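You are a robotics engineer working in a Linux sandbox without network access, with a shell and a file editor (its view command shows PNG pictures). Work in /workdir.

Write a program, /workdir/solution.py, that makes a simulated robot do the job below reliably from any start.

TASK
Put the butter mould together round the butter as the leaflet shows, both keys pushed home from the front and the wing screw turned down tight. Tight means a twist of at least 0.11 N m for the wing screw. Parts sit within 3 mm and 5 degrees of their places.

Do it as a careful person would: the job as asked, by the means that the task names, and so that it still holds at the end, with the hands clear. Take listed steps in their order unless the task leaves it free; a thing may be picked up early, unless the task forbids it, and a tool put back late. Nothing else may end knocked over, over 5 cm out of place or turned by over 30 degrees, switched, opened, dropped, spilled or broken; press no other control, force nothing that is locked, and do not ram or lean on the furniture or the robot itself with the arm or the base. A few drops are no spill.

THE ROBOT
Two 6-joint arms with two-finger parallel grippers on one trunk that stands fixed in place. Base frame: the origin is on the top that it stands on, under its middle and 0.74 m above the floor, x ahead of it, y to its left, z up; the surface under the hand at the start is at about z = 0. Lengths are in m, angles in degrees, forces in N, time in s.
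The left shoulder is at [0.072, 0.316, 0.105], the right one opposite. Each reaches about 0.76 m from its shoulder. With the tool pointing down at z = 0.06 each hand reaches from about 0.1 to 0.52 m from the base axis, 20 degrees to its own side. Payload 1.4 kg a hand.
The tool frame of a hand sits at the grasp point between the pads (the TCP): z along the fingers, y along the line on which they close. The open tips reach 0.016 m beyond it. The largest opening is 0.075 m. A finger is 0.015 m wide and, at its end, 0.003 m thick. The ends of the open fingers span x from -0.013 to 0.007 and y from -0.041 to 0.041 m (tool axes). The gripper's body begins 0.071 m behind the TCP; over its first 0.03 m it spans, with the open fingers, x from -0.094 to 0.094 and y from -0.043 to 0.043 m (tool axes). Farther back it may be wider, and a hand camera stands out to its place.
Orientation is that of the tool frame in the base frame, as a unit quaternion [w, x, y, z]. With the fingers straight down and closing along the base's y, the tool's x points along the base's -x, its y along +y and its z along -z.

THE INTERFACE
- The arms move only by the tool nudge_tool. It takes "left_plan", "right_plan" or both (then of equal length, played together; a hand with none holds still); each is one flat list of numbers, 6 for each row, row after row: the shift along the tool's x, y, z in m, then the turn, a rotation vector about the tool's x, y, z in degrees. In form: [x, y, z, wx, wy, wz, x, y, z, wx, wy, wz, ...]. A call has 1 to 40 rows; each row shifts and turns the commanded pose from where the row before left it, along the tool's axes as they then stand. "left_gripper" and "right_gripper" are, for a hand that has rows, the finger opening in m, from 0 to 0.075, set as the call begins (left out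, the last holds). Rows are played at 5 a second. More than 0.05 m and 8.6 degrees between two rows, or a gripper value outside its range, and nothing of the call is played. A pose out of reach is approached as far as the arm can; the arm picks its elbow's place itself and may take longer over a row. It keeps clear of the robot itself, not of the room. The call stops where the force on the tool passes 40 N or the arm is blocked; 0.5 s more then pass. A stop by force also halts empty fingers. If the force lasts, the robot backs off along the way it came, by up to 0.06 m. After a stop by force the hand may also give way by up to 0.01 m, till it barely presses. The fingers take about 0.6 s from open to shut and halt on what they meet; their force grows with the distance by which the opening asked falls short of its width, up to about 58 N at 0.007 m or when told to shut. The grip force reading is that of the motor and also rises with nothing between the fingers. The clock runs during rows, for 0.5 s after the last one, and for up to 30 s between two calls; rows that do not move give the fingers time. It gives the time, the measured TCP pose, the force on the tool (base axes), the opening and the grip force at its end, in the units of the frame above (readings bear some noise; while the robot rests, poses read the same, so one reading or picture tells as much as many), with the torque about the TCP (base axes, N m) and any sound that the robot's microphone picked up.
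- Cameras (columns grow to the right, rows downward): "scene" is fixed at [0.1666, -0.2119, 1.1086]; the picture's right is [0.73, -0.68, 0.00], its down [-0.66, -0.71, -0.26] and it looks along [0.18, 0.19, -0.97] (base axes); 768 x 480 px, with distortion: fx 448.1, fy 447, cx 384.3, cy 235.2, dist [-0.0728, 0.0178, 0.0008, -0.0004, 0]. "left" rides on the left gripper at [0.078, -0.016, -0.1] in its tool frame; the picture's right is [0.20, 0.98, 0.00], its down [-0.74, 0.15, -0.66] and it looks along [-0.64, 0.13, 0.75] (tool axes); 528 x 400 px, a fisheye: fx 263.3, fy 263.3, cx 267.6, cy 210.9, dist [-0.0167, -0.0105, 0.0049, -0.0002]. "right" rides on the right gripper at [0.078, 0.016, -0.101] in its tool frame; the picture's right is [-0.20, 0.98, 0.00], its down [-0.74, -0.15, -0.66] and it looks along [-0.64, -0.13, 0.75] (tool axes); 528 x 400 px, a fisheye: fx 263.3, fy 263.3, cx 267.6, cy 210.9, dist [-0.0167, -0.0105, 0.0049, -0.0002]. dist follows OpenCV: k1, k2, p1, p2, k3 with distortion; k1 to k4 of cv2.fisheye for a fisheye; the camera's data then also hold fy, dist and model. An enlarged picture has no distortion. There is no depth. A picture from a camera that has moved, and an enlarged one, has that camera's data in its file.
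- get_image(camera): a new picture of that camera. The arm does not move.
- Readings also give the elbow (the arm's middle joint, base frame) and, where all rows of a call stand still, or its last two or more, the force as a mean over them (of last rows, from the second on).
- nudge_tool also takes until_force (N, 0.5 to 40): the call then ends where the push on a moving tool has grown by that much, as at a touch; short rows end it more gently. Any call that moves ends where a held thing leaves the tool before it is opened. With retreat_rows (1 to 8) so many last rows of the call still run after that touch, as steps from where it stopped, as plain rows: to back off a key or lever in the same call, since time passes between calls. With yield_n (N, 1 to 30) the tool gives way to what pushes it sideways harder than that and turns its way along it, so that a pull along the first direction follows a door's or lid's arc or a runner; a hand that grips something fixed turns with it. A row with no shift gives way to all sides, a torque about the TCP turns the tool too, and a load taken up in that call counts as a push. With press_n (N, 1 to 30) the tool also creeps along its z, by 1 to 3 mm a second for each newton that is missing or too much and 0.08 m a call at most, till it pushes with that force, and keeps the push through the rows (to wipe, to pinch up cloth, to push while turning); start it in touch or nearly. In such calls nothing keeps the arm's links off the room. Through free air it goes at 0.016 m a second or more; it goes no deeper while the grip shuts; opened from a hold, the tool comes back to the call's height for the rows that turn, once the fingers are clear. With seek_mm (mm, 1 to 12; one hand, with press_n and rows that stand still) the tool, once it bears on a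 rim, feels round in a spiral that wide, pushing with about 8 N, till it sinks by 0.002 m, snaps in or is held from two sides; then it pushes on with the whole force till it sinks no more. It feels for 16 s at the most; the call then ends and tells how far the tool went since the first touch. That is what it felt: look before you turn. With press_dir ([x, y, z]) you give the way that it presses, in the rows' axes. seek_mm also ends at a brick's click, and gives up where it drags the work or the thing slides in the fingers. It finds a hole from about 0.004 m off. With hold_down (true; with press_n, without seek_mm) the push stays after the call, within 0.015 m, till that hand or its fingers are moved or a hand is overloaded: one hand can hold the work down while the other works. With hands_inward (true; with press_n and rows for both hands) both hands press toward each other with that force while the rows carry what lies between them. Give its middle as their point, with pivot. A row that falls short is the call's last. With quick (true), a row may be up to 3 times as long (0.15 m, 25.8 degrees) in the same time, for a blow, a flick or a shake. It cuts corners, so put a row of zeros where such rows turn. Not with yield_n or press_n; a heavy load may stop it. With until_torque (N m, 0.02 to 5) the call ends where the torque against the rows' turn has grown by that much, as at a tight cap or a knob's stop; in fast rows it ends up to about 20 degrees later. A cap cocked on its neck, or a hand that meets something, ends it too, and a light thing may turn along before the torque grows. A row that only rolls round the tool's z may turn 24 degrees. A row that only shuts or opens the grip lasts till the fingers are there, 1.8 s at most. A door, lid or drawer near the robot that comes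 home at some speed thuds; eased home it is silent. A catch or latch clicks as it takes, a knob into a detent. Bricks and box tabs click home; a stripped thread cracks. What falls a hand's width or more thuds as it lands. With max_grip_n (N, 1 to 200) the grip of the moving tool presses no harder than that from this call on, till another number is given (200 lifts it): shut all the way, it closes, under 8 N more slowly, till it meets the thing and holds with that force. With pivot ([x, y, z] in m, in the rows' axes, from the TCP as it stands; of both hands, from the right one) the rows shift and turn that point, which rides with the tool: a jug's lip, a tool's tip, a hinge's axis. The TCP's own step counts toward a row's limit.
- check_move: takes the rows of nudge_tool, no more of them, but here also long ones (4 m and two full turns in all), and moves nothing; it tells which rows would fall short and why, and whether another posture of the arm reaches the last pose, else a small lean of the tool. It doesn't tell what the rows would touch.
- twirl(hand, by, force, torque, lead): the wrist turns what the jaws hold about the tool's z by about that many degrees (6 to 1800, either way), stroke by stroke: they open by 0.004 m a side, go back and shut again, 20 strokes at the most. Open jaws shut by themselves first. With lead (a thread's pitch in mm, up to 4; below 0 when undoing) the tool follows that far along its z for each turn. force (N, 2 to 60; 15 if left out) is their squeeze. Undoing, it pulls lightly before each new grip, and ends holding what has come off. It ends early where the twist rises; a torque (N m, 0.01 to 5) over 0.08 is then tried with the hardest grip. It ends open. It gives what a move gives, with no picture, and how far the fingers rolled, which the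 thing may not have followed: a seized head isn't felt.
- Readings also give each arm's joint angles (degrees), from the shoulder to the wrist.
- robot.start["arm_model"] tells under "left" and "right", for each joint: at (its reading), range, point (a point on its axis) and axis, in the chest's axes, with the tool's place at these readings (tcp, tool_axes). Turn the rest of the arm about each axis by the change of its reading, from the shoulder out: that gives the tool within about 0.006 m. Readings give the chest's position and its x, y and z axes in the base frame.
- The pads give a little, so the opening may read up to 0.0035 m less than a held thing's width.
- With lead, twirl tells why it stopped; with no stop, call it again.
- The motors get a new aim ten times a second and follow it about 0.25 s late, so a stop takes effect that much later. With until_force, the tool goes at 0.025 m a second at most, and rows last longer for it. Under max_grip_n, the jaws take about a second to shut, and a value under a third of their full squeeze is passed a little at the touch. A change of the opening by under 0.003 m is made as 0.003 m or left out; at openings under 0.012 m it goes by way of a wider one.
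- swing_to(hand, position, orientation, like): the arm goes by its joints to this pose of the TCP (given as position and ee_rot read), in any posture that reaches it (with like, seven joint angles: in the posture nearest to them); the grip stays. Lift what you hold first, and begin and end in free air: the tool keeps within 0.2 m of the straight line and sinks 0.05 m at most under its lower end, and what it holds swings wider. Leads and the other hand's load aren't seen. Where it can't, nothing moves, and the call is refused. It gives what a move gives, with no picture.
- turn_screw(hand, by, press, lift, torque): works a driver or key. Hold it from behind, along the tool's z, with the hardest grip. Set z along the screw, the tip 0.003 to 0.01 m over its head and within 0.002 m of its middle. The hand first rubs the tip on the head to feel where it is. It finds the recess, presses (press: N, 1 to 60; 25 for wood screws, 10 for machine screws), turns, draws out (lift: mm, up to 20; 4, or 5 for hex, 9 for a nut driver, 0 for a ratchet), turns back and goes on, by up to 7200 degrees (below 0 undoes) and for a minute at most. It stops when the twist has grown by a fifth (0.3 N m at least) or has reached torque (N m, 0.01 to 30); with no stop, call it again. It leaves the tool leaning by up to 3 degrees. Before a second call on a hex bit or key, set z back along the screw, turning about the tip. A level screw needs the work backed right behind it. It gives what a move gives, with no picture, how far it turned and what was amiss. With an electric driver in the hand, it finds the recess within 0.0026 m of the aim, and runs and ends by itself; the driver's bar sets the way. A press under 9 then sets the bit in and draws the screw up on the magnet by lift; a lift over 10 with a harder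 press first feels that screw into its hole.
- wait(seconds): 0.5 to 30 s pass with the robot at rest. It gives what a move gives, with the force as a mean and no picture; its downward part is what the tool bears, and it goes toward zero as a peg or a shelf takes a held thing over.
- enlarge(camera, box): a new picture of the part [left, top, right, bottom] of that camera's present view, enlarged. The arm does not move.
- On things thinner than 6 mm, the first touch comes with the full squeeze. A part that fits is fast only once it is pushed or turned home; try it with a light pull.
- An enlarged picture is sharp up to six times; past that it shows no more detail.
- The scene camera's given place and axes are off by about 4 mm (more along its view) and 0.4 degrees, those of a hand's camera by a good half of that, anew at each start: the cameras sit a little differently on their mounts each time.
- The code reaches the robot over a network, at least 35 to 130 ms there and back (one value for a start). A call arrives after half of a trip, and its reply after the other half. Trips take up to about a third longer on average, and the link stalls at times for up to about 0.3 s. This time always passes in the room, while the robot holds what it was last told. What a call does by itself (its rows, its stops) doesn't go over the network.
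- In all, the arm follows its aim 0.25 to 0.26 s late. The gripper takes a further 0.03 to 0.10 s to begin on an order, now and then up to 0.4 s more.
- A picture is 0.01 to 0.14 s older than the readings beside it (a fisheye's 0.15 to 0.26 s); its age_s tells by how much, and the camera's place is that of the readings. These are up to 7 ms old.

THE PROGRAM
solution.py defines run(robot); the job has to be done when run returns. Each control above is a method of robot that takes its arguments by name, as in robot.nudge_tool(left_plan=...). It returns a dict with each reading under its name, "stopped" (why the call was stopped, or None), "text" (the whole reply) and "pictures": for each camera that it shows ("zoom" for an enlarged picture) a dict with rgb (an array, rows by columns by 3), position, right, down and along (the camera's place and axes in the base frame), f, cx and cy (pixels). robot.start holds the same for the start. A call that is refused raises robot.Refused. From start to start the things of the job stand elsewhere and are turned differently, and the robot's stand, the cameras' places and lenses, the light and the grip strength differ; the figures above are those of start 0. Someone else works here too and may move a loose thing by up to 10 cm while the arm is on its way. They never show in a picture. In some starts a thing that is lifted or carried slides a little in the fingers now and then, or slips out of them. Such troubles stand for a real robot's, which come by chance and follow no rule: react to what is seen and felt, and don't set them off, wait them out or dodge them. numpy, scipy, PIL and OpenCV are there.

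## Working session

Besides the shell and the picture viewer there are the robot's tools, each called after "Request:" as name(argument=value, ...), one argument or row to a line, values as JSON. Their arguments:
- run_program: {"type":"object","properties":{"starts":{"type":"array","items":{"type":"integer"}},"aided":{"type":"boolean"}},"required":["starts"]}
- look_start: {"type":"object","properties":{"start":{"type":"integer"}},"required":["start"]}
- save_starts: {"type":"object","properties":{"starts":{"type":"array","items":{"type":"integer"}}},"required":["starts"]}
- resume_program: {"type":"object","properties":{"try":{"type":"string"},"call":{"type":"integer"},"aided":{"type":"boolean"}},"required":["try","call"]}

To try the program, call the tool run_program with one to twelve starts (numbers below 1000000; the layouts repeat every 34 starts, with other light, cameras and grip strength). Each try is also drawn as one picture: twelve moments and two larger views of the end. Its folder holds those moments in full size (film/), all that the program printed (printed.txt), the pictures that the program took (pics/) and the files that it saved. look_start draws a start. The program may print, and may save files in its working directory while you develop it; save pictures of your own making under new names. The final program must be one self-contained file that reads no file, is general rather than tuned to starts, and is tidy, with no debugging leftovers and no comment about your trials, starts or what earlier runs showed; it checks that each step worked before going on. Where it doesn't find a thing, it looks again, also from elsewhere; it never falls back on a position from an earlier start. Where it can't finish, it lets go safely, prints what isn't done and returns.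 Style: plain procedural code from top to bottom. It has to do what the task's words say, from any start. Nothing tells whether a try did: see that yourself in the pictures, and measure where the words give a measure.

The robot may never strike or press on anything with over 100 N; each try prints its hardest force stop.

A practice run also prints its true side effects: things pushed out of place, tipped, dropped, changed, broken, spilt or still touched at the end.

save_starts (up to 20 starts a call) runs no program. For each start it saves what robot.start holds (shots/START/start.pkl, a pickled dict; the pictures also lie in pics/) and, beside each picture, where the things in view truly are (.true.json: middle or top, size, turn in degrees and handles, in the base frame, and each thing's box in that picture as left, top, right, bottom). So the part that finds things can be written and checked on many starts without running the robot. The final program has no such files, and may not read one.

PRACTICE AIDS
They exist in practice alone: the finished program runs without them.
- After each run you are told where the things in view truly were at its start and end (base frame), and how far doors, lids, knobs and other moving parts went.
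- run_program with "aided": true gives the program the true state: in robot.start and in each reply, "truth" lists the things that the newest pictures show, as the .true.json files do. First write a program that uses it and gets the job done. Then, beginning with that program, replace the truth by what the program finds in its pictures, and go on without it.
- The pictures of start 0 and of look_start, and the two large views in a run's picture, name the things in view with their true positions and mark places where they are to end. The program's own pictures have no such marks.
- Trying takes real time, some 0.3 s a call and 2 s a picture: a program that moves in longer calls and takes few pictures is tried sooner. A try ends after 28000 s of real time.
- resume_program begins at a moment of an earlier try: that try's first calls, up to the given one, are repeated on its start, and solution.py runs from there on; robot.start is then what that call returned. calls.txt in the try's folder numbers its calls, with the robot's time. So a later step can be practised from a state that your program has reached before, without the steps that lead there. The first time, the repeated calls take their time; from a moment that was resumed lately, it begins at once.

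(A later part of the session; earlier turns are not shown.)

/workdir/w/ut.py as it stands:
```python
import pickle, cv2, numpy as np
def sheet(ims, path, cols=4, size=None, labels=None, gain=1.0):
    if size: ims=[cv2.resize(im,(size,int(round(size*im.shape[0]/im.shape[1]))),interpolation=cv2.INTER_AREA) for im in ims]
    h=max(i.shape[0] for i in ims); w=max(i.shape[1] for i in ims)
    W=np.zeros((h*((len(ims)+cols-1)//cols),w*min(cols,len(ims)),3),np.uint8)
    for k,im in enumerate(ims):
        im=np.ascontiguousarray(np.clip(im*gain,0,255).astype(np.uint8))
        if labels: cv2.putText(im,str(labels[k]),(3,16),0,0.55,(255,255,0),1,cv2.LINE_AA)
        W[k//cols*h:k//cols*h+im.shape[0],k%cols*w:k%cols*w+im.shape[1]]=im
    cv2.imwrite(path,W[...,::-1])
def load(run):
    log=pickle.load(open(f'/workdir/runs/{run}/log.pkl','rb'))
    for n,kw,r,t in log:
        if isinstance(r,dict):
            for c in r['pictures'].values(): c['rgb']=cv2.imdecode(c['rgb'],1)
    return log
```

```bash
cd /workdir && cat s/g_survey.py s/h_look.py s/i_plan.py
```

```text
# ---------------------------------------------------------------- surveying the table, and learning how far the readings are off

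SURVEY = np.array([(20, -20, 5, 80, -20, 95), (-25, -20, -5, 84, 0, 0), (-5, 5, -10, 75, 30, -90), (20, -10, -5, 82, 5, -105)]) * DEG
OFFSET_SPREAD = np.array([2, 1, 1, 1.5, 3.5, 3.5]) * DEG
LYING_SCREW = turn('x', 105 * DEG)


def picture(hand):
    arm = ARMS[hand]
    view = dict(ROBOT['robot'].get_image(camera=hand)['pictures'][hand])
    arm['q'] = joints_for(hand, camera_as_read(view) @ inv(arm['given_mount'])) + arm['offset']
    if arm['load']:
        arm['load']['pose'] = tool(hand) @ arm['held']
    return dict(view, hand=hand, read=arm['q'] - arm['offset'], mount=arm['mount'], pose=tool(hand) @ arm['mount'], gripper=gripper_prisms(arm['gap']))


def enlarged(view, points):
    """A sharper picture of the part of this one that holds these points."""
    uv = np.clip(pixels(view, points), 30, np.array(view['rgb'].shape[1::-1]) - 30)
    box = np.r_[uv.min(0) - 25, uv.max(0) + 25].astype(int).tolist()
    zoom = ROBOT['robot'].enlarge(camera=view['hand'], box=box)['pictures']['zoom']
    return dict(zoom, whole=view, **{key: view[key] for key in ('hand', 'read', 'mount', 'pose', 'gripper')})


def measure_mount(hand):
    """Finds from the open fingers, seen against the table, how the camera sits on the hand."""
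    arm, view = ARMS[hand], picture(hand)
    fingers = [dict(kind='finger', pose=tool(hand) @ np.diag((1, side, 1, 1)) @ shift(y=arm['gap'] / 2)) for side in (-1, 1)]
    views = [view] + [enlarged(view, apply(finger['pose'], FINGER['points'])) for finger in fingers]
    for each in views:
        del each['gripper']
    fit(views[:1], fingers, [], [together(views, freedom(tool(hand), (3, 3, 3), (0, 0, 0)))], (9, 5, 3), (2, 1))
    fit(views, fingers, [], [together(views, freedom(tool(hand), (2, 2, 2), (0.2, 0.2, 0.2)))], tolerances=(2, 1, 0.6))
    if min(finger['match'] for finger in fingers) > 0.6:
        arm['mount'] = inv(tool(hand)) @ view['pose']


def wobble(view, size=1.0):
    """How far a hand's camera may be from where the corrected readings put it."""
    return freedom(view['pose'] @ shift(z=-0.05), [1.5 * size] * 3, [0.5 * size] * 3)


def survey_pictures(hands):
    views = []
    for hand in hands:
        park(OTHER[hand])
        for q in own_side(hand, SURVEY):
            travel(hand, q, opening=None if ARMS[hand]['load'] else 0.075)
            views.append(picture(hand))
    return views


def set_offsets(views, offsets):
    for hand, arm in ARMS.items():
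        arm['usual'] = offsets[hand]
        set_offset(hand, offsets[hand])
    for view in views:
        view.update(mount=ARMS[view['hand']]['mount'], pose=forward(view['hand'], view['read'] + offsets[view['hand']]) @ ARMS[view['hand']]['mount'])


def rough_offsets(views):
    """The joints' offsets that make the sightings of the larger things agree from picture to picture."""
    kinds, sightings = ('base', 'full rack', 'bar', 'butter', 'pattern', 'press'), []
    for view in views:
        scene = []
        for k, kind in enumerate(kinds):
            thing = find(kind, [view], scene, count=3, lean=3.0)
            if thing and thing['match'] > 0.72 and thing['colour'] > 0.45:
                scene.append(thing)
                sightings.append((view, k, apply(inv(view['pose']), middle_of(thing)), middle_of(thing)))
    heights = [SHAPES[kind]['high'][2] / 2 for kind in kinds]
    places = [np.median([at[:2] for _, j, _, at in sightings if j == k] or [(0.3, 0)], 0) for k in range(len(kinds))]

    def misses(x):
        offsets, out = dict(zip(SIDE, x[:12].reshape(2, 6) * OFFSET_SPREAD)), [0.7 * x[:12], 0.1 * x[12:]]
        for view, k, seen, _ in sightings:
            eye = forward(view['hand'], view['read'] + offsets[view['hand']]) @ view['mount']
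            expected = apply(inv(eye), np.r_[places[k] + 0.01 * x[12 + 2 * k:14 + 2 * k], heights[k]])
            out += [(unit(expected) - unit(seen)) / (0.8 * DEG), [np.log(norm(expected) / norm(seen)) / 0.04]]
        return np.concatenate(out)

    x = least_squares(misses, np.zeros(12 + 2 * len(kinds)), loss='soft_l1', max_nfev=25).x
    return dict(zip(SIDE, x[:12].reshape(2, 6) * OFFSET_SPREAD))


def adjust(views, scene):
    """Fits the joints' offsets and the things' places to all the pictures at once."""
    joints = [[(view, joint_twists(hand, view['read'] + ARMS[hand]['offset']) * OFFSET_SPREAD / 2.5) for view in views if view['hand'] == hand] for hand in SIDE]
    doubts = joints + [[(view, wobble(view))] for view in views] + [[(thing, sliding(thing, 10, 4))] for thing in scene]
    x = fit(views, [thing for thing in scene if thing['kind'] != 'leaflet'], scene, doubts, tolerances=(5, 3, 1.5, 0.8))
    fitted = [view['pose'] for view in views]
    set_offsets(views, {hand: ARMS[hand]['offset'] + change * OFFSET_SPREAD / 2.5 for hand, change in zip(SIDE, x)})
    for view, pose in zip(views, fitted):
        view['pose'] = pose


def lettering(views, base):
    """How much darker the base's top is where FRONT should stand than at the opposite edge."""
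    x, y = grid(np.linspace(-44, 44, 45), np.linspace(-65, -57, 5))
    points, middle, contrast = np.c_[x, y, np.full(len(x), 31.9)] * MM, np.abs(x) < 21, []
    for side in (1, -1):
        at = apply(base['pose'], points * (side, side, 1))
        seen = [lookup(tone(view)[..., 1], pixels(view, at)) for view in views if in_sight(view, at + (0, 0, MM), standing()).mean() > 0.95]
        contrast.append(np.mean([light[~middle].mean() - light[middle].mean() for light in seen]) if seen else 0.04)
    return contrast[0] - contrast[1]


def of_kind(kind):
    return [thing for thing in THINGS if thing['kind'] == kind]


def note(kind, views, attitudes=(UPRIGHT,), near=None):
    thing = spot(kind, views, THINGS, attitudes, near)
    if thing:
        THINGS.append(thing)
    return thing


def survey():
    """Looks over the table with both hands and notes the things on it."""
    for hand in SIDE:
        move_by(hand, 0.12 * UP, 0.15)
    for hand in SIDE:
        park(hand)
        measure_mount(hand)
    views = survey_pictures(SIDE)
    set_offsets(views, rough_offsets(views))
    THINGS.append(chart_table(views))
    for kind in ('base', 'full rack', 'bar', 'butter', 'pattern', 'press'):
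        note(kind, views)
    adjust(views, THINGS)
    THINGS[0] = chart_table(views)
    for butter in of_kind('butter'):
        if not note('slab', views, near=np.r_[butter['pose'][:2, 3], 0.08]):
            THINGS.append(dict(kind='slab', pose=shift(z=-butter['pose'][2, 3]) @ butter['pose']))
    lying = note('screw', views, [LYING_SCREW])
    note('key', views)
    note('key', views)
    for rack in of_kind('full rack'):
        rack['kind'] = 'rack'
        for kind, y, _ in RACK_SLOTS + (() if lying else (('screw', 80.7, 0),)):
            THINGS.append(dict(kind=kind, pose=rack['pose'] @ shift(0, y * MM, 5 * MM), on=rack))
    for base in of_kind('base'):
        if lettering(views, base) < 0:
            base['pose'] = base['pose'] @ turn('z', np.pi)


# ---------------------------------------------------------------- looking from close by

JOINT_PLAY = np.array([0.7, 0.6, 0.6, 0.7, 1.0, 1.0]) * DEG


def group_of(thing):
    """The carrier that a thing stands on, or the thing itself, and all that stands on it."""
    root = thing.get('on', thing)
    return [root] + [other for other in THINGS if other.get('on') is root]


def own_freedom(thing, shifts, turns):
    return [(thing, freedom(thing['pose'] @ shift(*SHAPES[thing['kind']]['body'].mean(0)), shifts, turns))]


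def in_fingers(hand, size):
    """The ways in which the load can slide and swivel between the pads; a round boss can also spin."""
    load = ARMS[hand]['load']
    spin = freedom(load['pose'], (0, 0, 0), (0, 0, 3 * size * (load['kind'] == 'press')))
    return [(load, np.c_[freedom(tool(hand), (3 * size, 0, 3 * size), (0, 3 * size, 0)), spin])]


def find_load(hand, view):
    """Follows the load in the fingers, and searches for it if it has slid."""
    load = ARMS[hand]['load']
    load['pose'], usual = tool(hand) @ ARMS[hand]['seat'], load['match']
    start, found = load['pose'], []
    for size, drop in ((0.5, 0), (1.5, 0), (1.5, 0.008), (1.5, 0.016)):
        load['pose'] = shift(z=-drop) @ start
        fit([view], [load], THINGS, [in_fingers(hand, size)], (9, 5, 3) if size > 1 else (), (2, 1.2, 0.8))
        found.append((load['match'] + 0.04 * (size < 1) - 2 * drop, load['pose']))
        if size < 1 and load['match'] > usual - 0.04:
            break
    load['pose'] = max(found, key=lambda pair: pair[0])[1]


def look(hand, subject=None, rough=False, loose=0.0):
    """Fits a picture: the arm's true posture, where the subject stands, and how the load sits in the fingers.

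    With rough, the subject may be a good way off; loose tells how far it may be from its place on its carrier."""
    arm, views = ARMS[hand], [picture(hand)]
    load = [arm['load']] if arm['load'] else []
    group = group_of(subject) if subject else []
    fitted = group[:1] + [thing for thing in group[1:] if thing is subject]
    offset, lift = arm['offset'], 0.1 if subject and subject['kind'] == 'butter' else 1

    def doubts(size):
        joints = together(views + load, joint_twists(hand, arm['q']) * JOINT_PLAY)
        own = [own_freedom(subject, loose * np.array((1, 1, 0.6 * lift)), loose * np.array((0.8 * lift, 0.8 * lift, 0.8)))] if loose else []
        return [joints] + ([together(group, sliding(group[0], 3 * size, 1.5 * size))] if group else []) + own

    close_up = (load or [subject])[0]
    if rough and fitted and not load:
        offset = offset + JOINT_PLAY * fit(views, fitted, THINGS, doubts(2.5), (13, 9, 5, 3), (2.5, 1.5))[0]
    corners = apply(close_up['pose'], SHAPES[close_up['kind']]['corners'])
    views.append(enlarged(views[0], np.vstack([corners, corners - 0.012 * UP])))
    in_hand, askew = [], freedom(tool(hand), (0, 0.3, 0), (0.3, 0, 0.3))
    if load:
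        find_load(hand, views[1])
        if rough and fitted:
            offset = offset + JOINT_PLAY * fit(views[:1], fitted, THINGS, doubts(2.5), (13, 9, 5, 3), (2.5, 1.5))[0]
        load[0]['leash'], in_hand = 1.0, [in_fingers(hand, 0.2), [(load[0], askew)]]
    x = fit(views, fitted + load, THINGS, doubts(1) + in_hand, tolerances=(4, 2, 1, 0.6))
    set_offset(hand, offset + JOINT_PLAY * x[0])
    if load:
        del load[0]['leash']
        from_tool = views[0]['mount'] @ inv(views[0]['pose'])
        arm.update(held=from_tool @ load[0]['pose'], seat=from_tool @ screw_motion(-askew @ x[-1]) @ load[0]['pose'])
        load[0]['pose'] = tool(hand) @ arm['held']
    return views


def misplacement(kind, pose, goal):
    """How far each corner of a thing is from where it should be, in the goal's axes."""
    low, high = SHAPES[kind]['low'], SHAPES[kind]['high']
    corners = np.transpose(grid(*zip(low, high)))
    return apply(inv(goal) @ pose, corners) - corners


# ---------------------------------------------------------------- choosing hands, grips and spots on the table

def joint_room(hand, stations):
    """The least room that the joints have at the stations (first axis) of each way of the tool."""
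    return room(hand, joints_for(hand, np.array(stations))).min(0)


def merits(hand, stations, balls, walls):
    """How good each way of the tool is at its stations; below zero where it cannot be used."""
    spare = joint_room(hand, stations)
    merit, usable = np.full(spare.shape, -1.0), spare > 2.5 * DEG
    if usable.any():
        clear = clearance(hand, joints_for(hand, np.array(stations)[:, usable]), balls, walls, -0.01).min(0)
        merit[usable] = np.where(clear > 2.5 * MM, 1 + np.minimum(clear / (8 * MM), 1) + np.minimum(spare[usable] / (8 * DEG), 1), -1)
    return merit


def taking_stations(T):
    return [T, shift(z=0.02) @ T]


def placing_stations(mould, task, grips):
    return [mould @ (shift(*way) @ task['places'][:, None] @ grips) for way in (task['let_go'][1] * UP, task['near'])]


def releasing_balls(hand, kind):
    return np.vstack([gripper_balls(hand, PARTS[kind]['width'] + extra) for extra in (0, 0.007)])


def taking_merits(hand, part, pose):
    kind = part['kind']
    walls = obstacles(standing(part) + [dict(kind=kind, pose=pose)])
    return merits(hand, taking_stations(pose @ PARTS[kind]['grips']), gripper_balls(hand, PARTS[kind]['opening']), walls)


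def placing_merits(hand, part, base, task, grips):
    """For each way round that the part may lie in its place, and each grip, how well the hand can put it there."""
    return merits(hand, placing_stations(base['pose'], task, grips), releasing_balls(hand, part['kind']), obstacles(standing(part)))


def onward_merits(part, base, task):
    """For each hand and grip, how well it can put the part in its place."""
    kind = PARTS[part['kind']]
    return np.where(kind['square'], [placing_merits(hand, part, base, task, kind['grips']).max(0) for hand in SIDE], -1)


def chart_of(things):
    return distance(obstacles(things)[len(FIXTURES):], CELLS + 3 * MM * UP)


def free_chart(things):
    """How far each spot of the table is from these things, the robot and the table's edge."""
    return np.minimum(distance(obstacles(things), CELLS + 3 * MM * UP), TABLE['inland'] - 0.02)


def free_spots(part, keep_out):
    """Poses where the part can be set down for a while, and how welcome each is; butter stays on its slab or the pattern block if it can."""
    x, y, yaw = grid(np.arange(0.16, 0.55, 0.025), np.arange(-0.45, 0.5, 0.025), np.arange(0, 360, 30) * DEG)
    half = (SHAPES[part['kind']]['high'] - SHAPES[part['kind']]['low'])[:2] / 2
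    points = apply(flat(x, y, yaw), np.c_[np.transpose(grid(np.linspace(-1, 1, 7), (-1, 0, 1))) * half, np.zeros(21)])
    free = on_map(free_chart(standing(part) + keep_out), points).min(1)
    poses, welcome = (flat(x, y, yaw) @ resting(part['kind'], LYING_SCREW if part['kind'] == 'screw' else UPRIGHT))[free > 0.03], 6 * free[free > 0.03]
    if part['kind'] == 'butter':
        along, yaw = grid((-0.03, 0, 0.03), np.arange(0, 180, 15) * DEG)
        clean = [slab['pose'] @ flat(along, 0, yaw) @ shift(z=0.005) for slab in of_kind('slab')]
        clean += [block['pose'] @ flat(0, 0, yaw[:12]) @ shift(z=0.012) for block in of_kind('pattern') if 'on' in block]
        poses = np.concatenate([shift(z=-0.005) @ poses] + clean)
        welcome = np.r_[welcome - 5, np.zeros(len(poses) - len(welcome))]
    return poses, welcome


def choose_grip(part, onward):
    """The hand and the grip with which the part can go straight to its place, or None."""
    kind = PARTS[part['kind']]
    take = np.array([taking_merits(hand, part, part['pose']) for hand in SIDE])
    worth = np.where(np.minimum(take, onward) > 0, take / 2 + onward - kind['awkward'], -9)
    hand, grip = np.unravel_index(worth.argmax(), worth.shape)
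    return (list(SIDE)[hand], kind['grips'][grip]) if worth.max() > -9 else None


def choose_relay(part, onward, keep_out=()):
    """A hand, a grip and a free spot from which the part gets to its place in one more move, else in two."""
    kind = PARTS[part['kind']]
    poses, welcome = free_spots(part, list(keep_out))
    take = np.array([taking_merits(hand, part, part['pose']) for hand in SIDE])
    spare = np.minimum(np.stack([joint_room(hand, taking_stations(poses[:, None] @ kind['grips'])) for hand in SIDE], 1) / (8 * DEG), 1.3)
    first, last = np.where(take > 0, spare, -1).max((1, 2)), np.where(onward > 0, spare, -1).max((1, 2))
    between = np.minimum(spare, np.minimum(spare, (last + np.minimum(welcome, 0))[:, None, None]).max(0, initial=-1)).max((1, 2))
    worth = np.minimum(first, np.maximum(last, 0.2 * between)) + welcome - 0.5 * norm(poses[:, :2, 3] - part['pose'][:2, 3])
    moved = np.abs(poses - part['pose']).max((1, 2)) > 0.02
    options = []
    for k in [k for k in np.argsort(-worth) if first[k] > 0.4 and moved[k] and max(last[k], between[k]) > 0.4][:30]:
        there = np.array([taking_merits(hand, part, poses[k]) for hand in SIDE])
        both = np.where(np.minimum(take, there) > 0, np.minimum(take, there) - kind['awkward'], -9)
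        hand, grip = np.unravel_index(both.argmax(), both.shape)
        if both.max() > -9:
            options.append((worth[k] + both.max() + 2 * np.where(onward > 0, there, 0).max(), list(SIDE)[hand], kind['grips'][grip], poses[k]))
    if not options:
        raise Trouble(f"no hand can take the {part['kind']} to a free spot")
    return max(options, key=lambda option: option[0])[1:]


# ---------------------------------------------------------------- choosing where the base stands, and its way there

POST_GRIPS = np.array([flat(x, 0, quarter * np.pi / 2) @ shift(z=0.098) @ turn('x', np.pi) for x in (-0.1, 0.1) for quarter in range(4)])
FOOTPRINT = np.transpose(grid(np.linspace(-0.123, 0.123, 11), np.linspace(-0.069, 0.069, 7), [0.0]))


def fitting_grips(hand, task):
    """Which grips keep the gripper clear of the mould as it stands at this step."""
    earlier = STEPS[:[other is task for other in STEPS].index(True)]
    walls = obstacles([dict(kind='base', pose=UPRIGHT)] + [dict(kind=other['kind'], pose=other['places'][0]) for other in earlier])[len(FIXTURES):]
    balls, T = releasing_balls(hand, task['kind']), np.array(placing_stations(UPRIGHT, task, PARTS[task['kind']]['grips']))[:, 0]
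    return PARTS[task['kind']]['square'] & ((distance(walls, apply(T, balls[:, :3])) - balls[:, 3]).min((0, 2)) > 3 * MM)


def site_costs(poses):
    """How awkward the work would be with the base at each of these poses; infinite where a step could not be done."""
    cost = np.zeros(len(poses))
    for task in STEPS[-2::-1] + STEPS[-1:]:
        kind, alive = task['kind'], np.flatnonzero(cost < 30)
        best = np.full(len(poses), np.inf)
        for hand in SIDE:
            fitting = fitting_grips(hand, task)
            direct = np.mean([taking_merits(hand, part, part['pose'])[fitting] > 0 for part in of_kind(kind)] or [fitting[fitting]], 0)
            for chunk in np.array_split(alive, len(alive) // 300 + 1):
                q = joints_for(hand, np.array(placing_stations(poses[chunk, None, None], task, PARTS[kind]['grips'][fitting])))
                spare = room(hand, q).min(0) / DEG
                if kind in ('pattern', 'butter'):
                    wrist = apply(inv(poses[chunk, None, None]) @ links(hand, np.nan_to_num(q[0]))[3], ARM_BALLS[3][:, :3])
                    spare[(distance(WALLS['base'], wrist) - ARM_BALLS[3][:, 3]).min(-1) < 5 * MM] = -1
                each = np.where(spare > 2.8, (np.maximum(8 - spare, 0) / 4)**2, np.inf).min(1) + PARTS[kind]['awkward'][fitting] + 0.6 * (1 - direct)
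                best[chunk] = np.minimum(best[chunk], each.min(1, initial=np.inf))
        cost += best
    return cost


def loose_parts():
    return [thing for thing in standing() if thing['kind'] in PARTS and thing['kind'] != 'butter' and 'on' not in thing]


def plan_base(base):
    """The way of the base to a good site, as a list of (pose, number of the hand and grip that moves it there)."""
    at = base['pose'][:2, 3]
    steps = [np.arange(np.ceil((low - v) / 0.02), (high - v) / 0.02) for v, low, high in zip(at, (0.17, -0.36), (0.58, 0.44))] + [np.arange(36)]
    i, j, k = grid(*steps)
    poses = flat(at[0] + 0.02 * i, at[1] + 0.02 * j, yaw_of(base['pose']) + 10 * DEG * k)
    start, loose = np.argmin(np.abs(i) + np.abs(j) + k), loose_parts()
    covered = apply(poses, FOOTPRINT)
    fixed = on_map(free_chart(standing(base, *loose)), covered).min(1)
    free = np.array([on_map(chart_of([part]), covered).min(1) for part in loose]).reshape(-1, len(poses))
    open_poses = np.flatnonzero(fixed >= min(0.012, fixed[start]))
    usable = np.zeros((16, len(poses)), bool)
    usable[:, open_poses] = np.concatenate([joint_room(hand, [poses[open_poses] @ POST_GRIPS[:, None]]) > 5 * DEG for hand in SIDE])
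    toll = 0.05 + 0.4 * np.clip(1 - fixed / 0.03, 0, 1) + 0.4 * np.clip(1 - free / 0.025, 0, 1).sum(0)
    number = np.arange(len(poses)).reshape([len(axis) for axis in steps])
    edges = []
    for move in np.transpose(grid(*[(-1, 0, 1)] * 3)):
        to = np.roll(number, -move, (0, 1, 2)).ravel()
        grip, pose = np.nonzero(usable & usable[:, to] & (np.abs(i[to] - i) + np.abs(j[to] - j) < 3))
        edges.append((grip * len(poses) + pose, grip * len(poses) + to[pose], toll[to[pose]] * norm(move)))
    grip, pose = np.nonzero(usable)
    for ends in ((grip * len(poses) + pose, 16 * len(poses) + pose), (16 * len(poses) + pose, grip * len(poses) + pose)):
        edges.append(ends + (np.full(len(pose), 0.5),))
    a, b, weight = np.concatenate(edges, 1)
    graph = coo_matrix((weight, (a.astype(int), b.astype(int))), (17 * len(poses),) * 2).tocsr()
    far, before = dijkstra(graph, indices=16 * len(poses) + start, return_predecessors=True)
    total = far[-len(poses):] + 3 * np.clip(1 - fixed / 0.05, 0, 1) + 2 * np.clip(1 - free / 0.06, 0, 1).sum(0)
    total[np.isfinite(total)] += site_costs(poses[np.isfinite(total)])
    if not np.isfinite(total.min()):
        raise Trouble('there is no site where the base can be worked on')
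    node, way = 16 * len(poses) + total.argmin(), []
    while before[node] >= 0:
        if node < 16 * len(poses):
            way.insert(0, (poses[node % len(poses)], node // len(poses)))
        node = before[node]
    return way


def in_the_way(base, way):
    """A loose part that the base would touch on this way, or put out of the hands' reach."""
    poses, at = np.array([pose for pose, _ in way]), base['pose']
    for part in loose_parts():
        base['pose'] = poses[-1]
        shut_in = max(taking_merits(hand, part, part['pose']).max() for hand in SIDE) < 0
        base['pose'] = at
        if shut_in or on_map(chart_of([part]), apply(poses, FOOTPRINT)).min() < 0.012:
            if max(taking_merits(hand, part, part['pose']).max() for hand in SIDE) > 0:
                return part
```

```bash
cd /workdir && cat s/j_moves.py s/y_run.py s/z_log.py mk tr sl w/env.py w/show.py; ls runs | tail -20
```

```text
# ---------------------------------------------------------------- picking up and putting down

def check_sight(thing, least=0.55):
    if thing['match'] < least or thing['edges'] < 12:
        thing['lost'] = True
        raise Trouble(f"the {thing['kind']} is not where it was")


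def shut(hand, width, force):
    """Shuts the fingers on something this wide."""
    for _ in range(4):
        before = ARMS[hand]['gap']
        set_fingers(hand, 0, force)
        if ARMS[hand]['gap'] < width + 0.001 or before - ARMS[hand]['gap'] < 0.0005:
            break
    if not width - 0.005 < ARMS[hand]['gap'] < width + 0.005:
        raise Trouble(f"the {hand} fingers shut to {ARMS[hand]['gap'] / MM:.0f} mm on a thing of {width / MM:.0f} mm")


def approach(hand, thing, grip, opening, above, loose=0.0):
    """Brings the open fingers round a thing, looking at it on the way down."""
    park(OTHER[hand])
    travel(hand, upright_enough(hand, shift(z=above + 0.05) @ thing['pose'] @ grip), UP, opening)
    look(hand, thing, True, loose)
    check_sight(thing)
    trim(hand)
    for _ in range(4):
        q = upright_enough(hand, shift(z=above) @ thing['pose'] @ grip)
        arrive(hand, q, UP)
        look(hand, thing, False, loose / 3)
        check_sight(thing)
        trim(hand)
        if norm((tool(hand) - thing['pose'] @ grip)[:3, 3] - above * UP) < 1.3 * MM:
            break
    slide(hand, thing['pose'] @ grip, 0.03)


def pick(hand, part, grip):
    arm, kind = ARMS[hand], PARTS[part['kind']]
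    top = apply(part['pose'], SHAPES[part['kind']]['corners'])[:, 2].max()
    approach(hand, part, grip, kind['opening'], top - (part['pose'] @ grip)[2, 3] + 0.023, 1.5 * ('on' in part or part['kind'] == 'butter'))
    shut(hand, kind['width'], kind['force'])
    rise = 0.075 if 'on' in part else 0.04
    part.pop('on', None)
    arm['load'] = part
    arm['held'] = arm['seat'] = turn('x', np.arcsin(grip[2, 1])) @ inv(grip)
    part.update(match=1.0, squeezed=arm['gap'] / kind['width'] if part['kind'] == 'butter' else 1)
    move_by(hand, 0.02 * UP, 0.03)
    move_by(hand, rise * UP, 0.08)
    look(hand)
    check_sight(part, 0.45)


def load_to(hand, pose):
    """The pose of the tool that puts its load at this pose."""
    return pose @ inv(ARMS[hand]['held'])


def let_go(hand, rise=0.06):
    arm = ARMS[hand]
    part = arm['load']
    part.update(pose=tool(hand) @ arm['held'], squeezed=1)
    arm['load'] = None
    set_fingers(hand, PARTS[part['kind']]['width'] + 0.008)
    move_by(hand, 0.02 * UP, 0.03)
    move_by(hand, (rise - 0.02) * UP, 0.08)


def set_down(hand, pose):
    """Sets the load down at a free spot."""
    part = ARMS[hand]['load']
    under = [thing for thing in standing() if distance(WALLS[thing['kind']] @ inv(thing['pose']), pose[:3, 3] - 2 * MM * UP) < 0]
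    travel(hand, upright_enough(hand, load_to(hand, shift(z=0.035) @ pose)), UP)
    if under:
        root = group_of(under[0])[0]
        relative = inv(root['pose']) @ pose
        look(hand, root, True)
        pose = root['pose'] @ relative
    else:
        look(hand)
    trim(hand)
    arrive(hand, upright_enough(hand, load_to(hand, shift(z=0.012) @ pose)), UP)
    slide(hand, load_to(hand, shift(z=-0.002 if under else -0.004) @ pose), 0.015)
    let_go(hand)
    part['pose'] = pose


def relay(part, onward, keep_out=()):
    hand, grip, pose = choose_relay(part, onward, keep_out)
    pick(hand, part, grip)
    set_down(hand, pose)


# ---------------------------------------------------------------- putting a part in its place

def align(hand, guide, place, away, tolerance):
    """Moves the load till the pictures show it at this place, given in the guide's frame; the way in counts less."""
    part = ARMS[hand]['load']
    for _ in range(6):
        arrive(hand, upright_enough(hand, load_to(hand, guide['pose'] @ place)), guide['pose'][:3, :3] @ away)
        look(hand, guide)
        check_sight(guide, 0.45)
        check_sight(part, 0.4)
        trim(hand)
        miss = misplacement(part['kind'], part['pose'], guide['pose'] @ place) @ place[:3, :3].T
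        if norm(miss * (1 - 0.8 * np.abs(away))).max() < tolerance:
            return


def feed(hand, guide, place, start, end):
    """Slides the load from one shift off its place to the other, a little at a time; False if it is held up."""
    way = guide['pose'][:3, :3] @ unit(end - start)
    for offset in np.linspace(start, end, int(norm(end - start) / 0.009) + 2)[1:]:
        slide(hand, load_to(hand, guide['pose'] @ shift(*offset) @ place), 0.012)
        if (forward(hand, ARMS[hand]['aim']) - tool(hand))[:3, 3] @ way > 0.004:
            return False
    return True


def let_go_height(hand, pose, task):
    """How far above this pose the load has to be let go for the fingers to keep clear."""
    heights = np.linspace(*task['let_go'], 14)
    balls = releasing_balls(hand, task['kind'])
    spare = distance(obstacles(standing()), apply(load_to(hand, shift(z=heights) @ pose), balls[:, :3])) - balls[:, 3]
    return heights[np.argmax(np.r_[spare.min(1)[:-1] > 2.5 * MM, True])]


def insert(hand, guide, place, task):
    """Puts the load in its place, given in the guide's frame; where it catches, draws back and aims anew."""
    part, rng = ARMS[hand]['load'], np.random.default_rng(0)
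    hover, near = task['hover'], task['near']
    travel(hand, upright_enough(hand, load_to(hand, guide['pose'] @ shift(*hover) @ place)), UP)
    look(hand, guide, True)
    check_sight(guide, 0.45)
    trim(hand)
    align(hand, guide, shift(*hover) @ place, UP, 3 * MM)
    slide(hand, load_to(hand, guide['pose'] @ shift(*near + (hover - near) * (0.4, 0.4, 0.15)) @ place))
    for attempt in range(6):
        aside = np.cross(unit(near), rng.normal(size=3)) * 0.3 * MM * attempt
        align(hand, guide, shift(*near + aside) @ place, unit(np.sign(np.round(hover, 4))), 0.6 * MM)
        height = let_go_height(hand, guide['pose'] @ place, task)
        feed(hand, guide, place, near + aside, unit(near) * height + aside)
        look(hand, guide)
        left = misplacement(part['kind'], part['pose'], guide['pose'] @ place) @ place[:3, :3].T @ unit(near)
        if left.max() < max(height, 0) + 0.0025:
            return
        slide(hand, load_to(hand, guide['pose'] @ shift(*near) @ place), 0.03)
    raise Trouble(f"the {task['name']} does not go in")


def seated(hand, part, base, places):
    """Whether a picture shows the part in its place."""
    look(hand, part, False, 2.0)
    miss = min((misplacement(part['kind'], part['pose'], base['pose'] @ place) for place in places), key=lambda miss: norm(miss).max())
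    return part['match'] > 0.45 and norm(miss.mean(0)) < 0.0028 and norm(miss).max() < 0.004


def fit_part(part, base, task):
    """Fetches the part, by way of free spots if need be, and puts it in its place."""
    for _ in range(4):
        onward = onward_merits(part, base, task)
        choice = choose_grip(part, onward)
        if choice:
            break
        relay(part, onward)
    else:
        raise Trouble(f"no grip takes the {task['name']} to its place")
    hand, grip = choice
    pick(hand, part, grip)
    place = task['places'][placing_merits(hand, part, base, task, grip[None]).argmax()]
    insert(hand, base, place, task)
    let_go(hand)
    part.update(on=base, pose=base['pose'] @ place)
    if not seated(hand, part, base, task['places']):
        raise Trouble(f"the {task['name']} does not sit in its place")
    part['task'] = task['name']


# ---------------------------------------------------------------- sliding the base to where the hands can work on it

def level(pose):
    return flat(pose[0, 3], pose[1, 3], yaw_of(pose))


def drag(hand, base, grip, way):
    """Takes the base by a post and slides it through these poses."""
    arm = ARMS[hand]
    approach(hand, base, grip, 0.075, 0.085)
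    shut(hand, 0.0317 if abs(grip[1, 1]) > 0.5 else 0.0239, 200)
    held = inv(tool(hand)) @ base['pose']
    q = upright_enough(hand, shift(z=0.001) @ np.array(way) @ grip)
    q[1:-1] = (q[:-2] + 2 * q[1:-1] + q[2:]) / 4
    play(hand, paced(hand, [arm['aim'], *q[1:]], 0.06))
    for _ in range(2):
        trim(hand, 8 * DEG)
        play(hand, [arm['aim']] * 2)
    arm.update(sag=np.zeros(6), pull=np.zeros(6))
    play(hand, [arm['q']] * 2)
    base['pose'] = level(tool(hand) @ held)
    set_fingers(hand, 0.075)
    move_by(hand, 0.1 * UP, 0.08)
    look(hand, base, True)
    check_sight(base)


def arrange_base(base):
    for _ in range(10):
        way = plan_base(base)
        if not way:
            return
        part = in_the_way(base, way)
        if part:
            relay(part, np.ones((2, len(PARTS[part['kind']]['grips']))), [dict(kind='base', pose=pose) for pose, _ in way])
        else:
            first = way[0][1]
            count = next((k for k, (_, grip) in enumerate(way) if grip != first), len(way))
            drag(list(SIDE)[first // 8], base, POST_GRIPS[first % 8], [pose for pose, _ in way[:count]])


def finish():
    base = of_kind('base')[0]
    for task in STEPS[:-1]:
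        if not any(thing.get('task') == task['name'] for thing in THINGS):
            part = [thing for thing in of_kind(task['kind']) if 'task' not in thing][0]
            fit_part(part, base, task)
    snapshot('screw')


def run(robot):
    begin(robot)
    survey()
    arrange_base(of_kind('base')[0])
    finish()


# dev only: records every call for offline replay, traces the main functions
import pickle as _pickle, time as _time, traceback as _tb, copy as _copy, os as _os
_trace = open('trace.txt', 'w')
_L = {}
def _say(*a):
    print(f"{len(_L['r'].log) - 1:4d}", *a, file=_trace, flush=True)
def _fmt(P): return f"({P[0,3]*1e3:.1f},{P[1,3]*1e3:.1f},{P[2,3]*1e3:.1f},{yaw_of(P)/DEG:.1f})"
def _state():
    return _copy.deepcopy((ARMS, THINGS))
class _Logged:
    def __init__(self, robot):
        self._robot, self.start, self.Refused, self.log = robot, robot.start, robot.Refused, [('start', {}, self._pack(robot.start), 0)]
        self.t0 = _time.time()
    def _pack(self, r):
        r = dict(r)
        r['pictures'] = {k: dict(v, rgb=cv2.imencode('.jpg', v['rgb'], [1, 97])[1]) for k, v in (r.get('pictures') or {}).items()}
        return r
    def __getattr__(self, name):
        def call(**kw):
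            try:
                r = getattr(self._robot, name)(**kw)
            except self.Refused as e:
                self.log.append((name, kw, str(e), _time.time() - self.t0)); _say('REFUSED', name, e); raise
            self.log.append((name, kw, self._pack(r), _time.time() - self.t0))
            if r.get('stopped'): _say('STOPPED', r['stopped'])
            if r.get('sound') or r.get('sounds'): _say('SOUND', r.get('sound') or r.get('sounds'))
            return r
        return call
_states = []
def _wrap(name, before=None, after=None):
    f = globals()[name]
    def g(*a, **k):
        if before: before(*a, **k)
        try:
            r = f(*a, **k)
        except Trouble as e:
            if not getattr(e, 'told', 0): _say('TROUBLE', name, e); e.told = 1
            raise
        if after: after(r, *a, **k)
        return r
    globals()[name] = g
def _look_before(hand, subject=None, *a, **k):
    _L['before'] = (len(_L['r'].log), _state(), [t is subject for t in THINGS].index(True) if subject else None, hand, a, k); _L['tool'] = inv(tool(hand)) @ subject['pose'] if subject else None
def _look_after(views, hand, subject=None, *a, **k):
    _states.append(_L['before'] + (_state(),))
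    arm = ARMS[hand]; o = f"  look {hand[0]}"
    if subject:
        d = (inv(tool(hand)) @ subject['pose'] @ inv(_L['tool']))
        at = apply(_L['tool'], SHAPES[subject['kind']]['body'].mean(0))
        o += f" {subject['kind']} m{subject['match']:.2f}/{subject['edges']} shift {np.round((apply(d, at) - at) / MM, 1)}"
    if arm['load']:
        o += f" | load m{arm['load']['match']:.2f}/{arm['load']['edges']}"
        if 'goal' in _L and subject:
            d = step_of(inv(subject['pose'] @ _L['goal']) @ arm['load']['pose']); o += f" off {np.round(d[:3] / MM, 1)} {np.round(d[3:] / DEG, 1)}"
        else: d = step_of(_L['grip'] @ arm['held']); o += f" slip {np.round(d[:3] / MM, 1)} {np.round(d[3:] / DEG, 1)}"
    elif subject and 'on' in subject and subject['on']['kind'] == 'base':
        o += ' at ' + _fmt(inv(subject['on']['pose']) @ subject['pose'])
    _say(o)
def _pick(hand, part, grip):
    _L['grip'] = grip; _L.pop('goal', None)
    _say('pick', hand, part['kind'], _fmt(part['pose']), 'grip', np.round(grip[:3, 3] / MM), 'tilt', round(np.arcsin(grip[2, 0]) / DEG), 'lean', round(np.arcsin(grip[2, 1]) / DEG))
_wrap('look', _look_before, _look_after)
_wrap('pick', _pick)
_wrap('measure_mount', None, lambda r, hand: _say('mount', step_of(ARMS[hand]['mount'] @ inv(ARMS[hand]['given_mount'])) * np.r_[[1e3] * 3, [1 / DEG] * 3]))
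_wrap('survey', None, lambda r: _say('survey', *[t['kind'] + _fmt(t['pose']) + f"{t.get('match', 0):.2f}" for t in THINGS], ARMS['left']['usual'] / DEG, ARMS['right']['usual'] / DEG))
_wrap('drag', lambda hand, base, grip, way: _say('drag', hand, _fmt(way[0]), '->', _fmt(way[-1])), lambda r, hand, base, *a: _say('  base at', _fmt(base['pose'])))
_wrap('set_down', lambda hand, pose: _say('set_down', _fmt(pose)))
_wrap('insert', lambda hand, guide, place, task: (_L.update(goal=place), _say('insert', task['name'])))
_wrap('feed', None, lambda r, hand, *a: _say('  feed', r, np.round((forward(hand, ARMS[hand]['aim']) - tool(hand))[:3, 3] / MM, 1)))
_wrap('shut', None, lambda r, hand, *a: _say('  gap', round(ARMS[hand]['gap'] / MM, 1)))
_wrap('route'); _wrap('play'); _wrap('fit_part', lambda part, base, task: (_say('STEP', task['name']), snapshot(task['name'])))
_marks = {}
def snapshot(name): _marks[name] = (len(_L['r'].log) - 1, _state())
def _resume(robot):
    (A, T), table = _pickle.load(open(_RESUME[0], 'rb'))[0][_RESUME[1]][1], _pickle.load(open(_RESUME[0], 'rb'))[1]
    ROBOT['robot'] = robot; THINGS[:] = T; TABLE.update(table)
    for h in SIDE: ARMS[h].clear(); ARMS[h].update(A[h])
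    finish()
_RESUME = None
_run = run
def run(robot):
    np.set_printoptions(precision=2, suppress=True, linewidth=200)
    r = _L['r'] = _Logged(robot)
    try:
        (_resume if _RESUME else _run)(r)
    except Exception as e:
        print('CRASH', repr(e), '|', ' > '.join(f'{f.name}:{f.lineno}' for f in _tb.extract_tb(e.__traceback__) if f.name != 'g'))
    finally:
        snapshot('end'); _pickle.dump((_marks, TABLE), open('marks.pkl', 'wb'))
        _pickle.dump(r.log, open('log.pkl', 'wb')); _pickle.dump((_states, TABLE), open('states.pkl', 'wb'))
        print('calls', len(r.log), 'real s', round(_time.time() - r.t0), 'cpu', round(_time.process_time()))
#!/bin/sh
cd /workdir; cat s/[a-y]_*.py > solution.py; [ "$1" = final ] || cat s/z_log.py >> solution.py
if [ "$1" = resume ]; then echo "_RESUME = ('/workdir/runs/$2/marks.pkl', '$3')" >> solution.py; [ -n "$4" ] && cat $4 >> solution.py; python3 -c "import pickle; print('call', pickle.load(open('runs/$2/marks.pkl','rb'))[0]['$3'][0])"; fi
python3 -m pyflakes solution.py 2>/dev/null; python3 -m py_compile solution.py
#!/bin/sh
# tr RUN N : last N lines of a trace
tail -n ${2:-12} /workdir/runs/$1/trace.txt | cut -c1-170 | sed 's/look //; s/  */ /g; s/\[ /[/g; s/ \]/]/g'
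#!/bin/sh
grep -E "pick|slip|STOPPED" /workdir/runs/$1/trace.txt | awk '/pick/{printf "%s %s ", substr($3,1,1), $4} /slip/{sub(/.*load /,""); print} /STOP/{print "STOP"}' | sed 's/  */ /g; s/\[ /[/g; s/ \]/]/g; s/slip //; s/\/[0-9]* / /' | awk '{printf "%s; ", $0} END{print ""}'
import time,sys,glob
for f in sorted(glob.glob('/workdir/s/[a-x]_*.py'))+['/workdir/w/ut.py','/workdir/w/dv.py']: exec(compile(open(f).read(),f,'exec'))
np.set_printoptions(precision=2, suppress=True, linewidth=200)
def err(t,tr):
    k={'full rack':'rack'}.get(t['kind'],t['kind'])
    c=[u for u in tr if u['kind']==k]
    if not c: return '?'
    at=middle_of(t) if k!='leaflet' else t['pose'][:3,3]
    u=min(c,key=lambda u:norm(at[:2]-u['centre'][:2])); d=norm(at[:2]-u['centre'][:2])*1e3
    a=wrap(yaw_of(t['pose'])-yaw_of(u['pose']))/DEG
    if k not in('key','rack','leaflet','base'): a=(a+90)%180-90
    return ('!!' if d>25 or abs(a)>10 else '')+f"{d:.0f}/{a:.0f}/{t.get('match',0):.2f}/{t.get('colour',0):.1f}"
class Rep:
    Refused=KeyError
    def __init__(s,log): s.log=log; s.start=log[0][2]
def survey_views(run):
    log=load(run); R=Rep(log); THINGS.clear()
    for a in ARMS.values(): a['offset']=np.zeros(6)
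    begin(R); V=[]
    for n,kw,r,t in log[1:]:
        if n=='nudge_tool' and isinstance(r,dict): take_readings(r)
        elif n=='get_image' and kw['camera']!='scene': R.get_image=lambda camera:r; V.append(picture(kw['camera']))
        if len(V)==8: break
    return V
def replay(run):
    global LOG,STATES
    LOG=load(run); STATES,T=pickle.load(open(f'/workdir/runs/{run}/states.pkl','rb')); TABLE.update(T)
def restore(st):
    A,T=copy.deepcopy(st); THINGS[:]=T
    for h in SIDE: ARMS[h].clear(); ARMS[h].update(A[h])
import copy
def state_at(call): return [s for s in STATES if s[0]<=call][-1]
def feed_from(n):
    R=Rep(LOG); ROBOT['robot']=R; R.get_image=lambda camera:copy.deepcopy(LOG[n][2]); R.enlarge=lambda **k:copy.deepcopy(LOG[n+1][2])
def relook(call):
    n,before,k,hand,a,kw,after=state_at(call); restore(before); feed_from(n); subject=THINGS[k] if k is not None else None
    return look(hand,subject,*a,**kw),subject,hand
def shown(call,both=True):
    n,before,k,hand,a,kw,after=state_at(call); restore(after); feed_from(n); v=picture(hand); z=enlarged(v,np.zeros((1,3)))
    things=([THINGS[k]]+([THINGS[k]['on']] if 'on' in THINGS[k] else []) if k is not None else [])+([ARMS[hand]['load']] if ARMS[hand]['load'] else [])
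    return [overlay(w,things,THINGS) for w in ([v,z] if both else [z])]
exec(open('/workdir/w/env.py').read())
replay(sys.argv[1]); both=sys.argv[2]=='b'; ims=[]; lab=[]
for c in sys.argv[3:]: x=shown(int(c),both); ims+=x; lab+=[c]*len(x)
sheet(ims,'/workdir/w/a.png',min(len(ims),3 if len(ims) in(3,5,6,9) else 2 if len(ims)<5 else 4),None if len(ims)<7 else 396,lab)
010_start18
010_start22
011_start13
011_start17
012_start0
012_start17
012_start3
012_start7
013_start0
014_start0
015_start0
016_start1
016_start3
016_start4
016_start6
017_start1
018_start1
018_start3
018_start6
018_start7
```

```bash
cd /workdir && ls runs/018_start3 runs/018_start3/film start0/pics shots/3 && ./tr 018_start3 14 && ./tr 018_start7 22 && cat w/ut.py w/dv.py
```

```text
runs/018_start3:
calls.txt
film
film.png
log.pkl
marks.pkl
pics
printed.txt
solution.py
states.pkl
trace.txt

runs/018_start3/film:
00_0s.png
01_25s.png
02_54s.png
03_82s.png
04_110s.png
05_133s.png
06_171s.png
07_204s.png
08_263s.png
09_332s.png
10_399s.png
11_480s.png

shots/3:
pics
start.pkl

start0/pics:
000_left.json
000_left.png
000_right.json
000_right.png
000_scene.json
000_scene.png
 354 pick right press (430.5,-313.4,0.0,-19.3) grip [0. 0. 29.] tilt -25 lean 0
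 358 r press m0.80/486 shift [-2.5 0.8 -2.4]
 361 r press m0.79/478 shift [-0.5 -0.9 -0.2]
 364 r press m0.80/485 shift [-0.1 -0. -0.4]
 366 gap 24.6
 370 r | load m0.76/467 slip [-0.3 0.4 0.7] [-0.3 -0.2 0.1]
 370 insert pressing block
 373 r base m0.69/725 shift [-0.8 3.2 -6.7] | load m0.81/464 off [-0.1 -3.4 17.8] [0.8 1.3 0.3]
 376 r base m0.71/738 shift [-0.3 -0.3 0.2] | load m0.79/460 off [-1.1 1.2 27.4] [0.7 0.4 0.2]
 380 r base m0.71/745 shift [-0.2 -0.2 0.3] | load m0.80/462 off [0. 0. 17.4] [-0.3 -0.1 0.1]
 382 feed True [-0.7 -0.7 -1.4]
 384 r base m0.70/701 shift [-0.5 -0.2 0.1] | load m0.82/315 off [-0. -0.7 1.3] [-0. 0.1 -0.1]
 389 r press m0.67/348 shift [-0.5 0.2 -0.4] at (-0.3,0.6,77.6,-0.3)
 389 TROUBLE fit_part the pressing block does not sit in its place
 457 r bar m0.94/308 shift [-7.2 0.4 -4.9]
 460 r bar m0.90/375 shift [-0.5 -0.5 0.1]
 463 r bar m0.89/363 shift [-0.5 -0.5 0.4]
 466 r bar m0.90/370 shift [-0.7 -0.5 0.3]
 468 gap 53.6
 472 r | load m0.85/382 slip [0.7 -0. 0.2] [-0.1 -0.2 -0.3]
 472 insert bridge bar
 475 r base m0.66/98 shift [-2. 5.2 1.9] | load m0.82/368 off [-3.7 -3.5 48.] [0.1 -1.1 0.2]
 478 r base m0.75/91 shift [-2.8 -0.2 0.1] | load m0.81/375 off [-3.6 -1.8 54.] [-0.4 1.2 0.1]
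 481 r base m0.84/104 shift [-2.1 -1.8 -0.4] | load m0.79/376 off [-0.6 0.6 59.3] [0.2 0.4 0.2]
 485 r base m0.74/82 shift [-2.6 -0.3 -1.5] | load m0.82/377 off [-1.1 -2. 42.1] [-0.8 0.2 -0.]
 488 r base m0.69/89 shift [-1.6 -1.3 -0.6] | load m0.83/373 off [-1.1 -1.6 37.8] [-0.2 0.9 0.1]
 491 r base m0.78/81 shift [-1. -0.1 1.4] | load m0.81/378 off [-0.1 -2.2 44.8] [0. 0. -0.1]
 494 r base m0.75/88 shift [-0.9 -0.9 0.5] | load m0.81/368 off [-0.5 -1.3 44.6] [-0.1 0.1 -0.1]
 497 r base m0.79/80 shift [-0.9 -0.2 0.6] | load m0.82/370 off [-0.2 -1.7 44.5] [-0.3 0.1 -0.1]
 500 r base m0.80/81 shift [-0.7 -1.1 0.7] | load m0.81/367 off [-0.5 -1.7 45.2] [0.1 0.3 -0.1]
 501 feed False [-1.2 0. -7.5]
 503 r base m0.77/75 shift [-1.1 0.5 0.1] | load m0.81/375 off [-0.2 -1.9 42.2] [-0.5 0.6 0.]
 507 r base m0.76/72 shift [-1.1 -1.5 -0.7] | load m0.80/371 off [0.3 -1.2 41.3] [-0.6 0.4 0.2]
 510 r base m0.78/73 shift [-0.5 -0.9 1.7] | load m0.80/369 off [-0.5 -1.4 43.6] [-0.4 0.1 0.2]
 513 r base m0.34/29 shift [-2.4 -2.3 0.3] | load m0.82/368 off [-0.1 6.7 44.5] [1.2 0.5 0.3]
 513 TROUBLE insert the base is not where it was
import pickle, cv2, numpy as np
def sheet(ims, path, cols=4, size=None, labels=None, gain=1.0):
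    if size: ims=[cv2.resize(im,(size,int(round(size*im.shape[0]/im.shape[1]))),interpolation=cv2.INTER_AREA) for im in ims]
    h=max(i.shape[0] for i in ims); w=max(i.shape[1] for i in ims)
    W=np.zeros((h*((len(ims)+cols-1)//cols),w*min(cols,len(ims)),3),np.uint8)
    for k,im in enumerate(ims):
        im=np.ascontiguousarray(np.clip(im*gain,0,255).astype(np.uint8))
        if labels: cv2.putText(im,str(labels[k]),(3,16),0,0.55,(255,255,0),1,cv2.LINE_AA)
        W[k//cols*h:k//cols*h+im.shape[0],k%cols*w:k%cols*w+im.shape[1]]=im
    cv2.imwrite(path,W[...,::-1])
def load(run):
    log=pickle.load(open(f'/workdir/runs/{run}/log.pkl','rb'))
    for n,kw,r,t in log:
        if isinstance(r,dict):
            for c in r['pictures'].values(): c['rgb']=cv2.imdecode(c['rgb'],1)
    return log
# dev drawing helpers
def overlay(view, things, scene=None, scale=1, gain=1.2):
    im = cv2.resize(np.clip(view['rgb'] * gain, 0, 255).astype(np.uint8), None, fx=scale, fy=scale, interpolation=cv2.INTER_CUBIC)
    for t in things:
        o = outline(view, t, things if scene is None else scene, 3)
        for p in (o['uv'] + 0.5) * scale - 0.5:
            cv2.circle(im, (int(p[0] * 16), int(p[1] * 16)), 9, (0, 255, 0), -1, cv2.LINE_AA, 4)
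    return im
PAL = np.array([(0, 0, 255), (255, 150, 0), (200, 0, 0), (255, 255, 0), (255, 255, 255), (0, 0, 0)])
def classes(view): return np.uint8(np.tensordot(np.array(list(colours(view).values())), PAL, (0, 0)))
import json
NAMES = {'mould base': 'base', 'pattern block': 'pattern', 'block of butter': 'butter', 'pressing block': 'press', 'long side': 'side', 'end board': 'end', 'wooden key': 'key', 'bridge bar': 'bar', 'wing screw': 'screw', 'drying block': 'rack', 'butter slab': 'slab', 'leaflet': 'leaflet'}
def truth(i):
    T = {}
    for c in ('scene', 'left', 'right'):
        for t in json.load(open(f'/workdir/shots/{i % 34}/pics/000_{c}.true.json'))['things']:
            T[(t['name'], tuple(t['centre']))] = dict(kind=NAMES[t['name']], pose=shift(z=t['foot_top_z'][0]) @ flat(*t['centre'][:2], t['yaw'] * DEG), tilt=t['tilt'], centre=t['centre'])
    return list(T.values())
```

View /workdir/runs/018_start3/film.png

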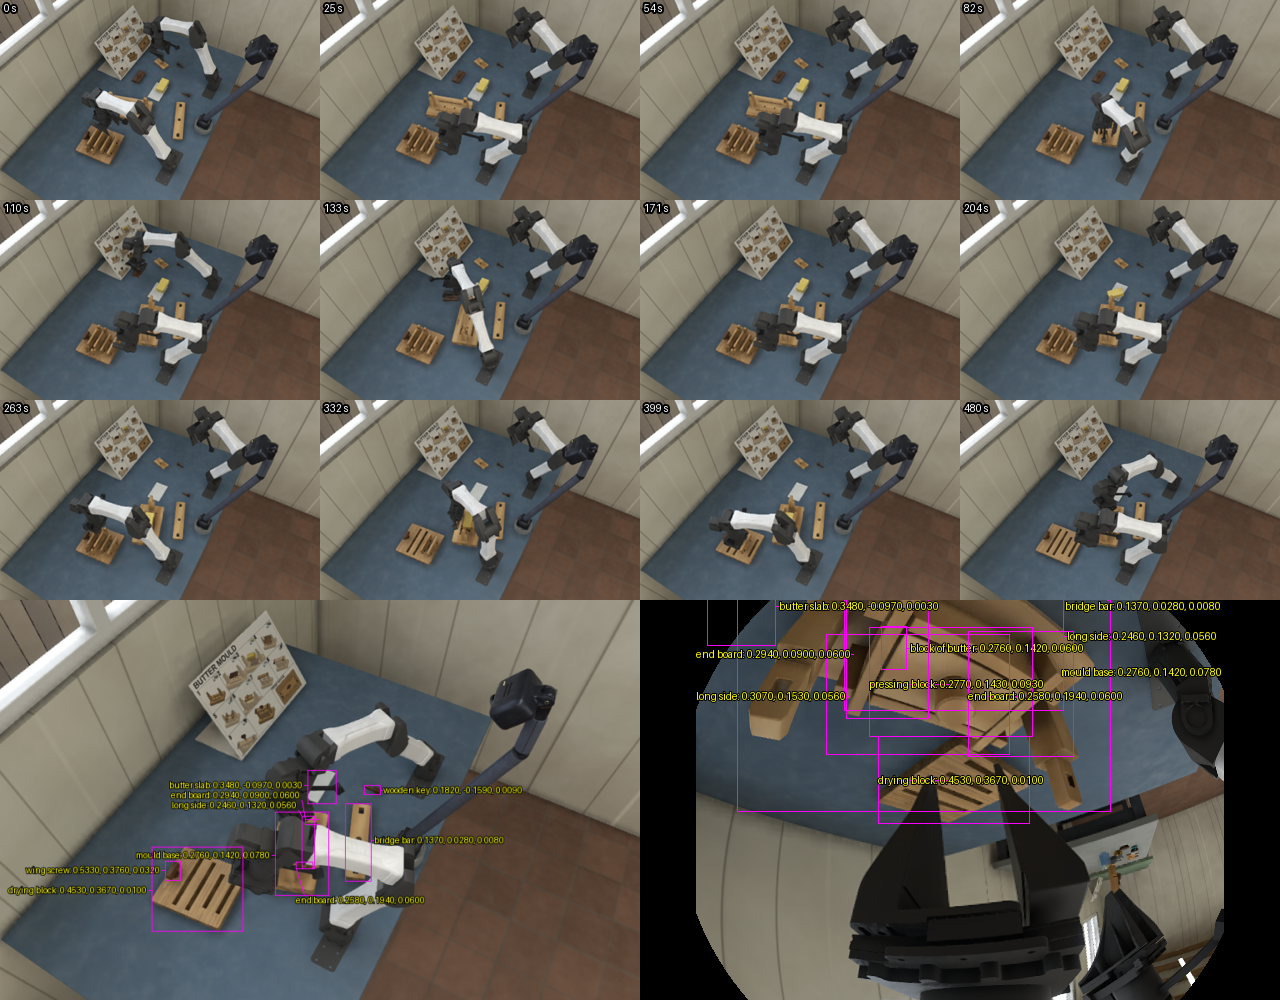

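```bash
cd /workdir && python3 w/show.py 018_start7 b 481 491 500
```

```text
(no output)
```

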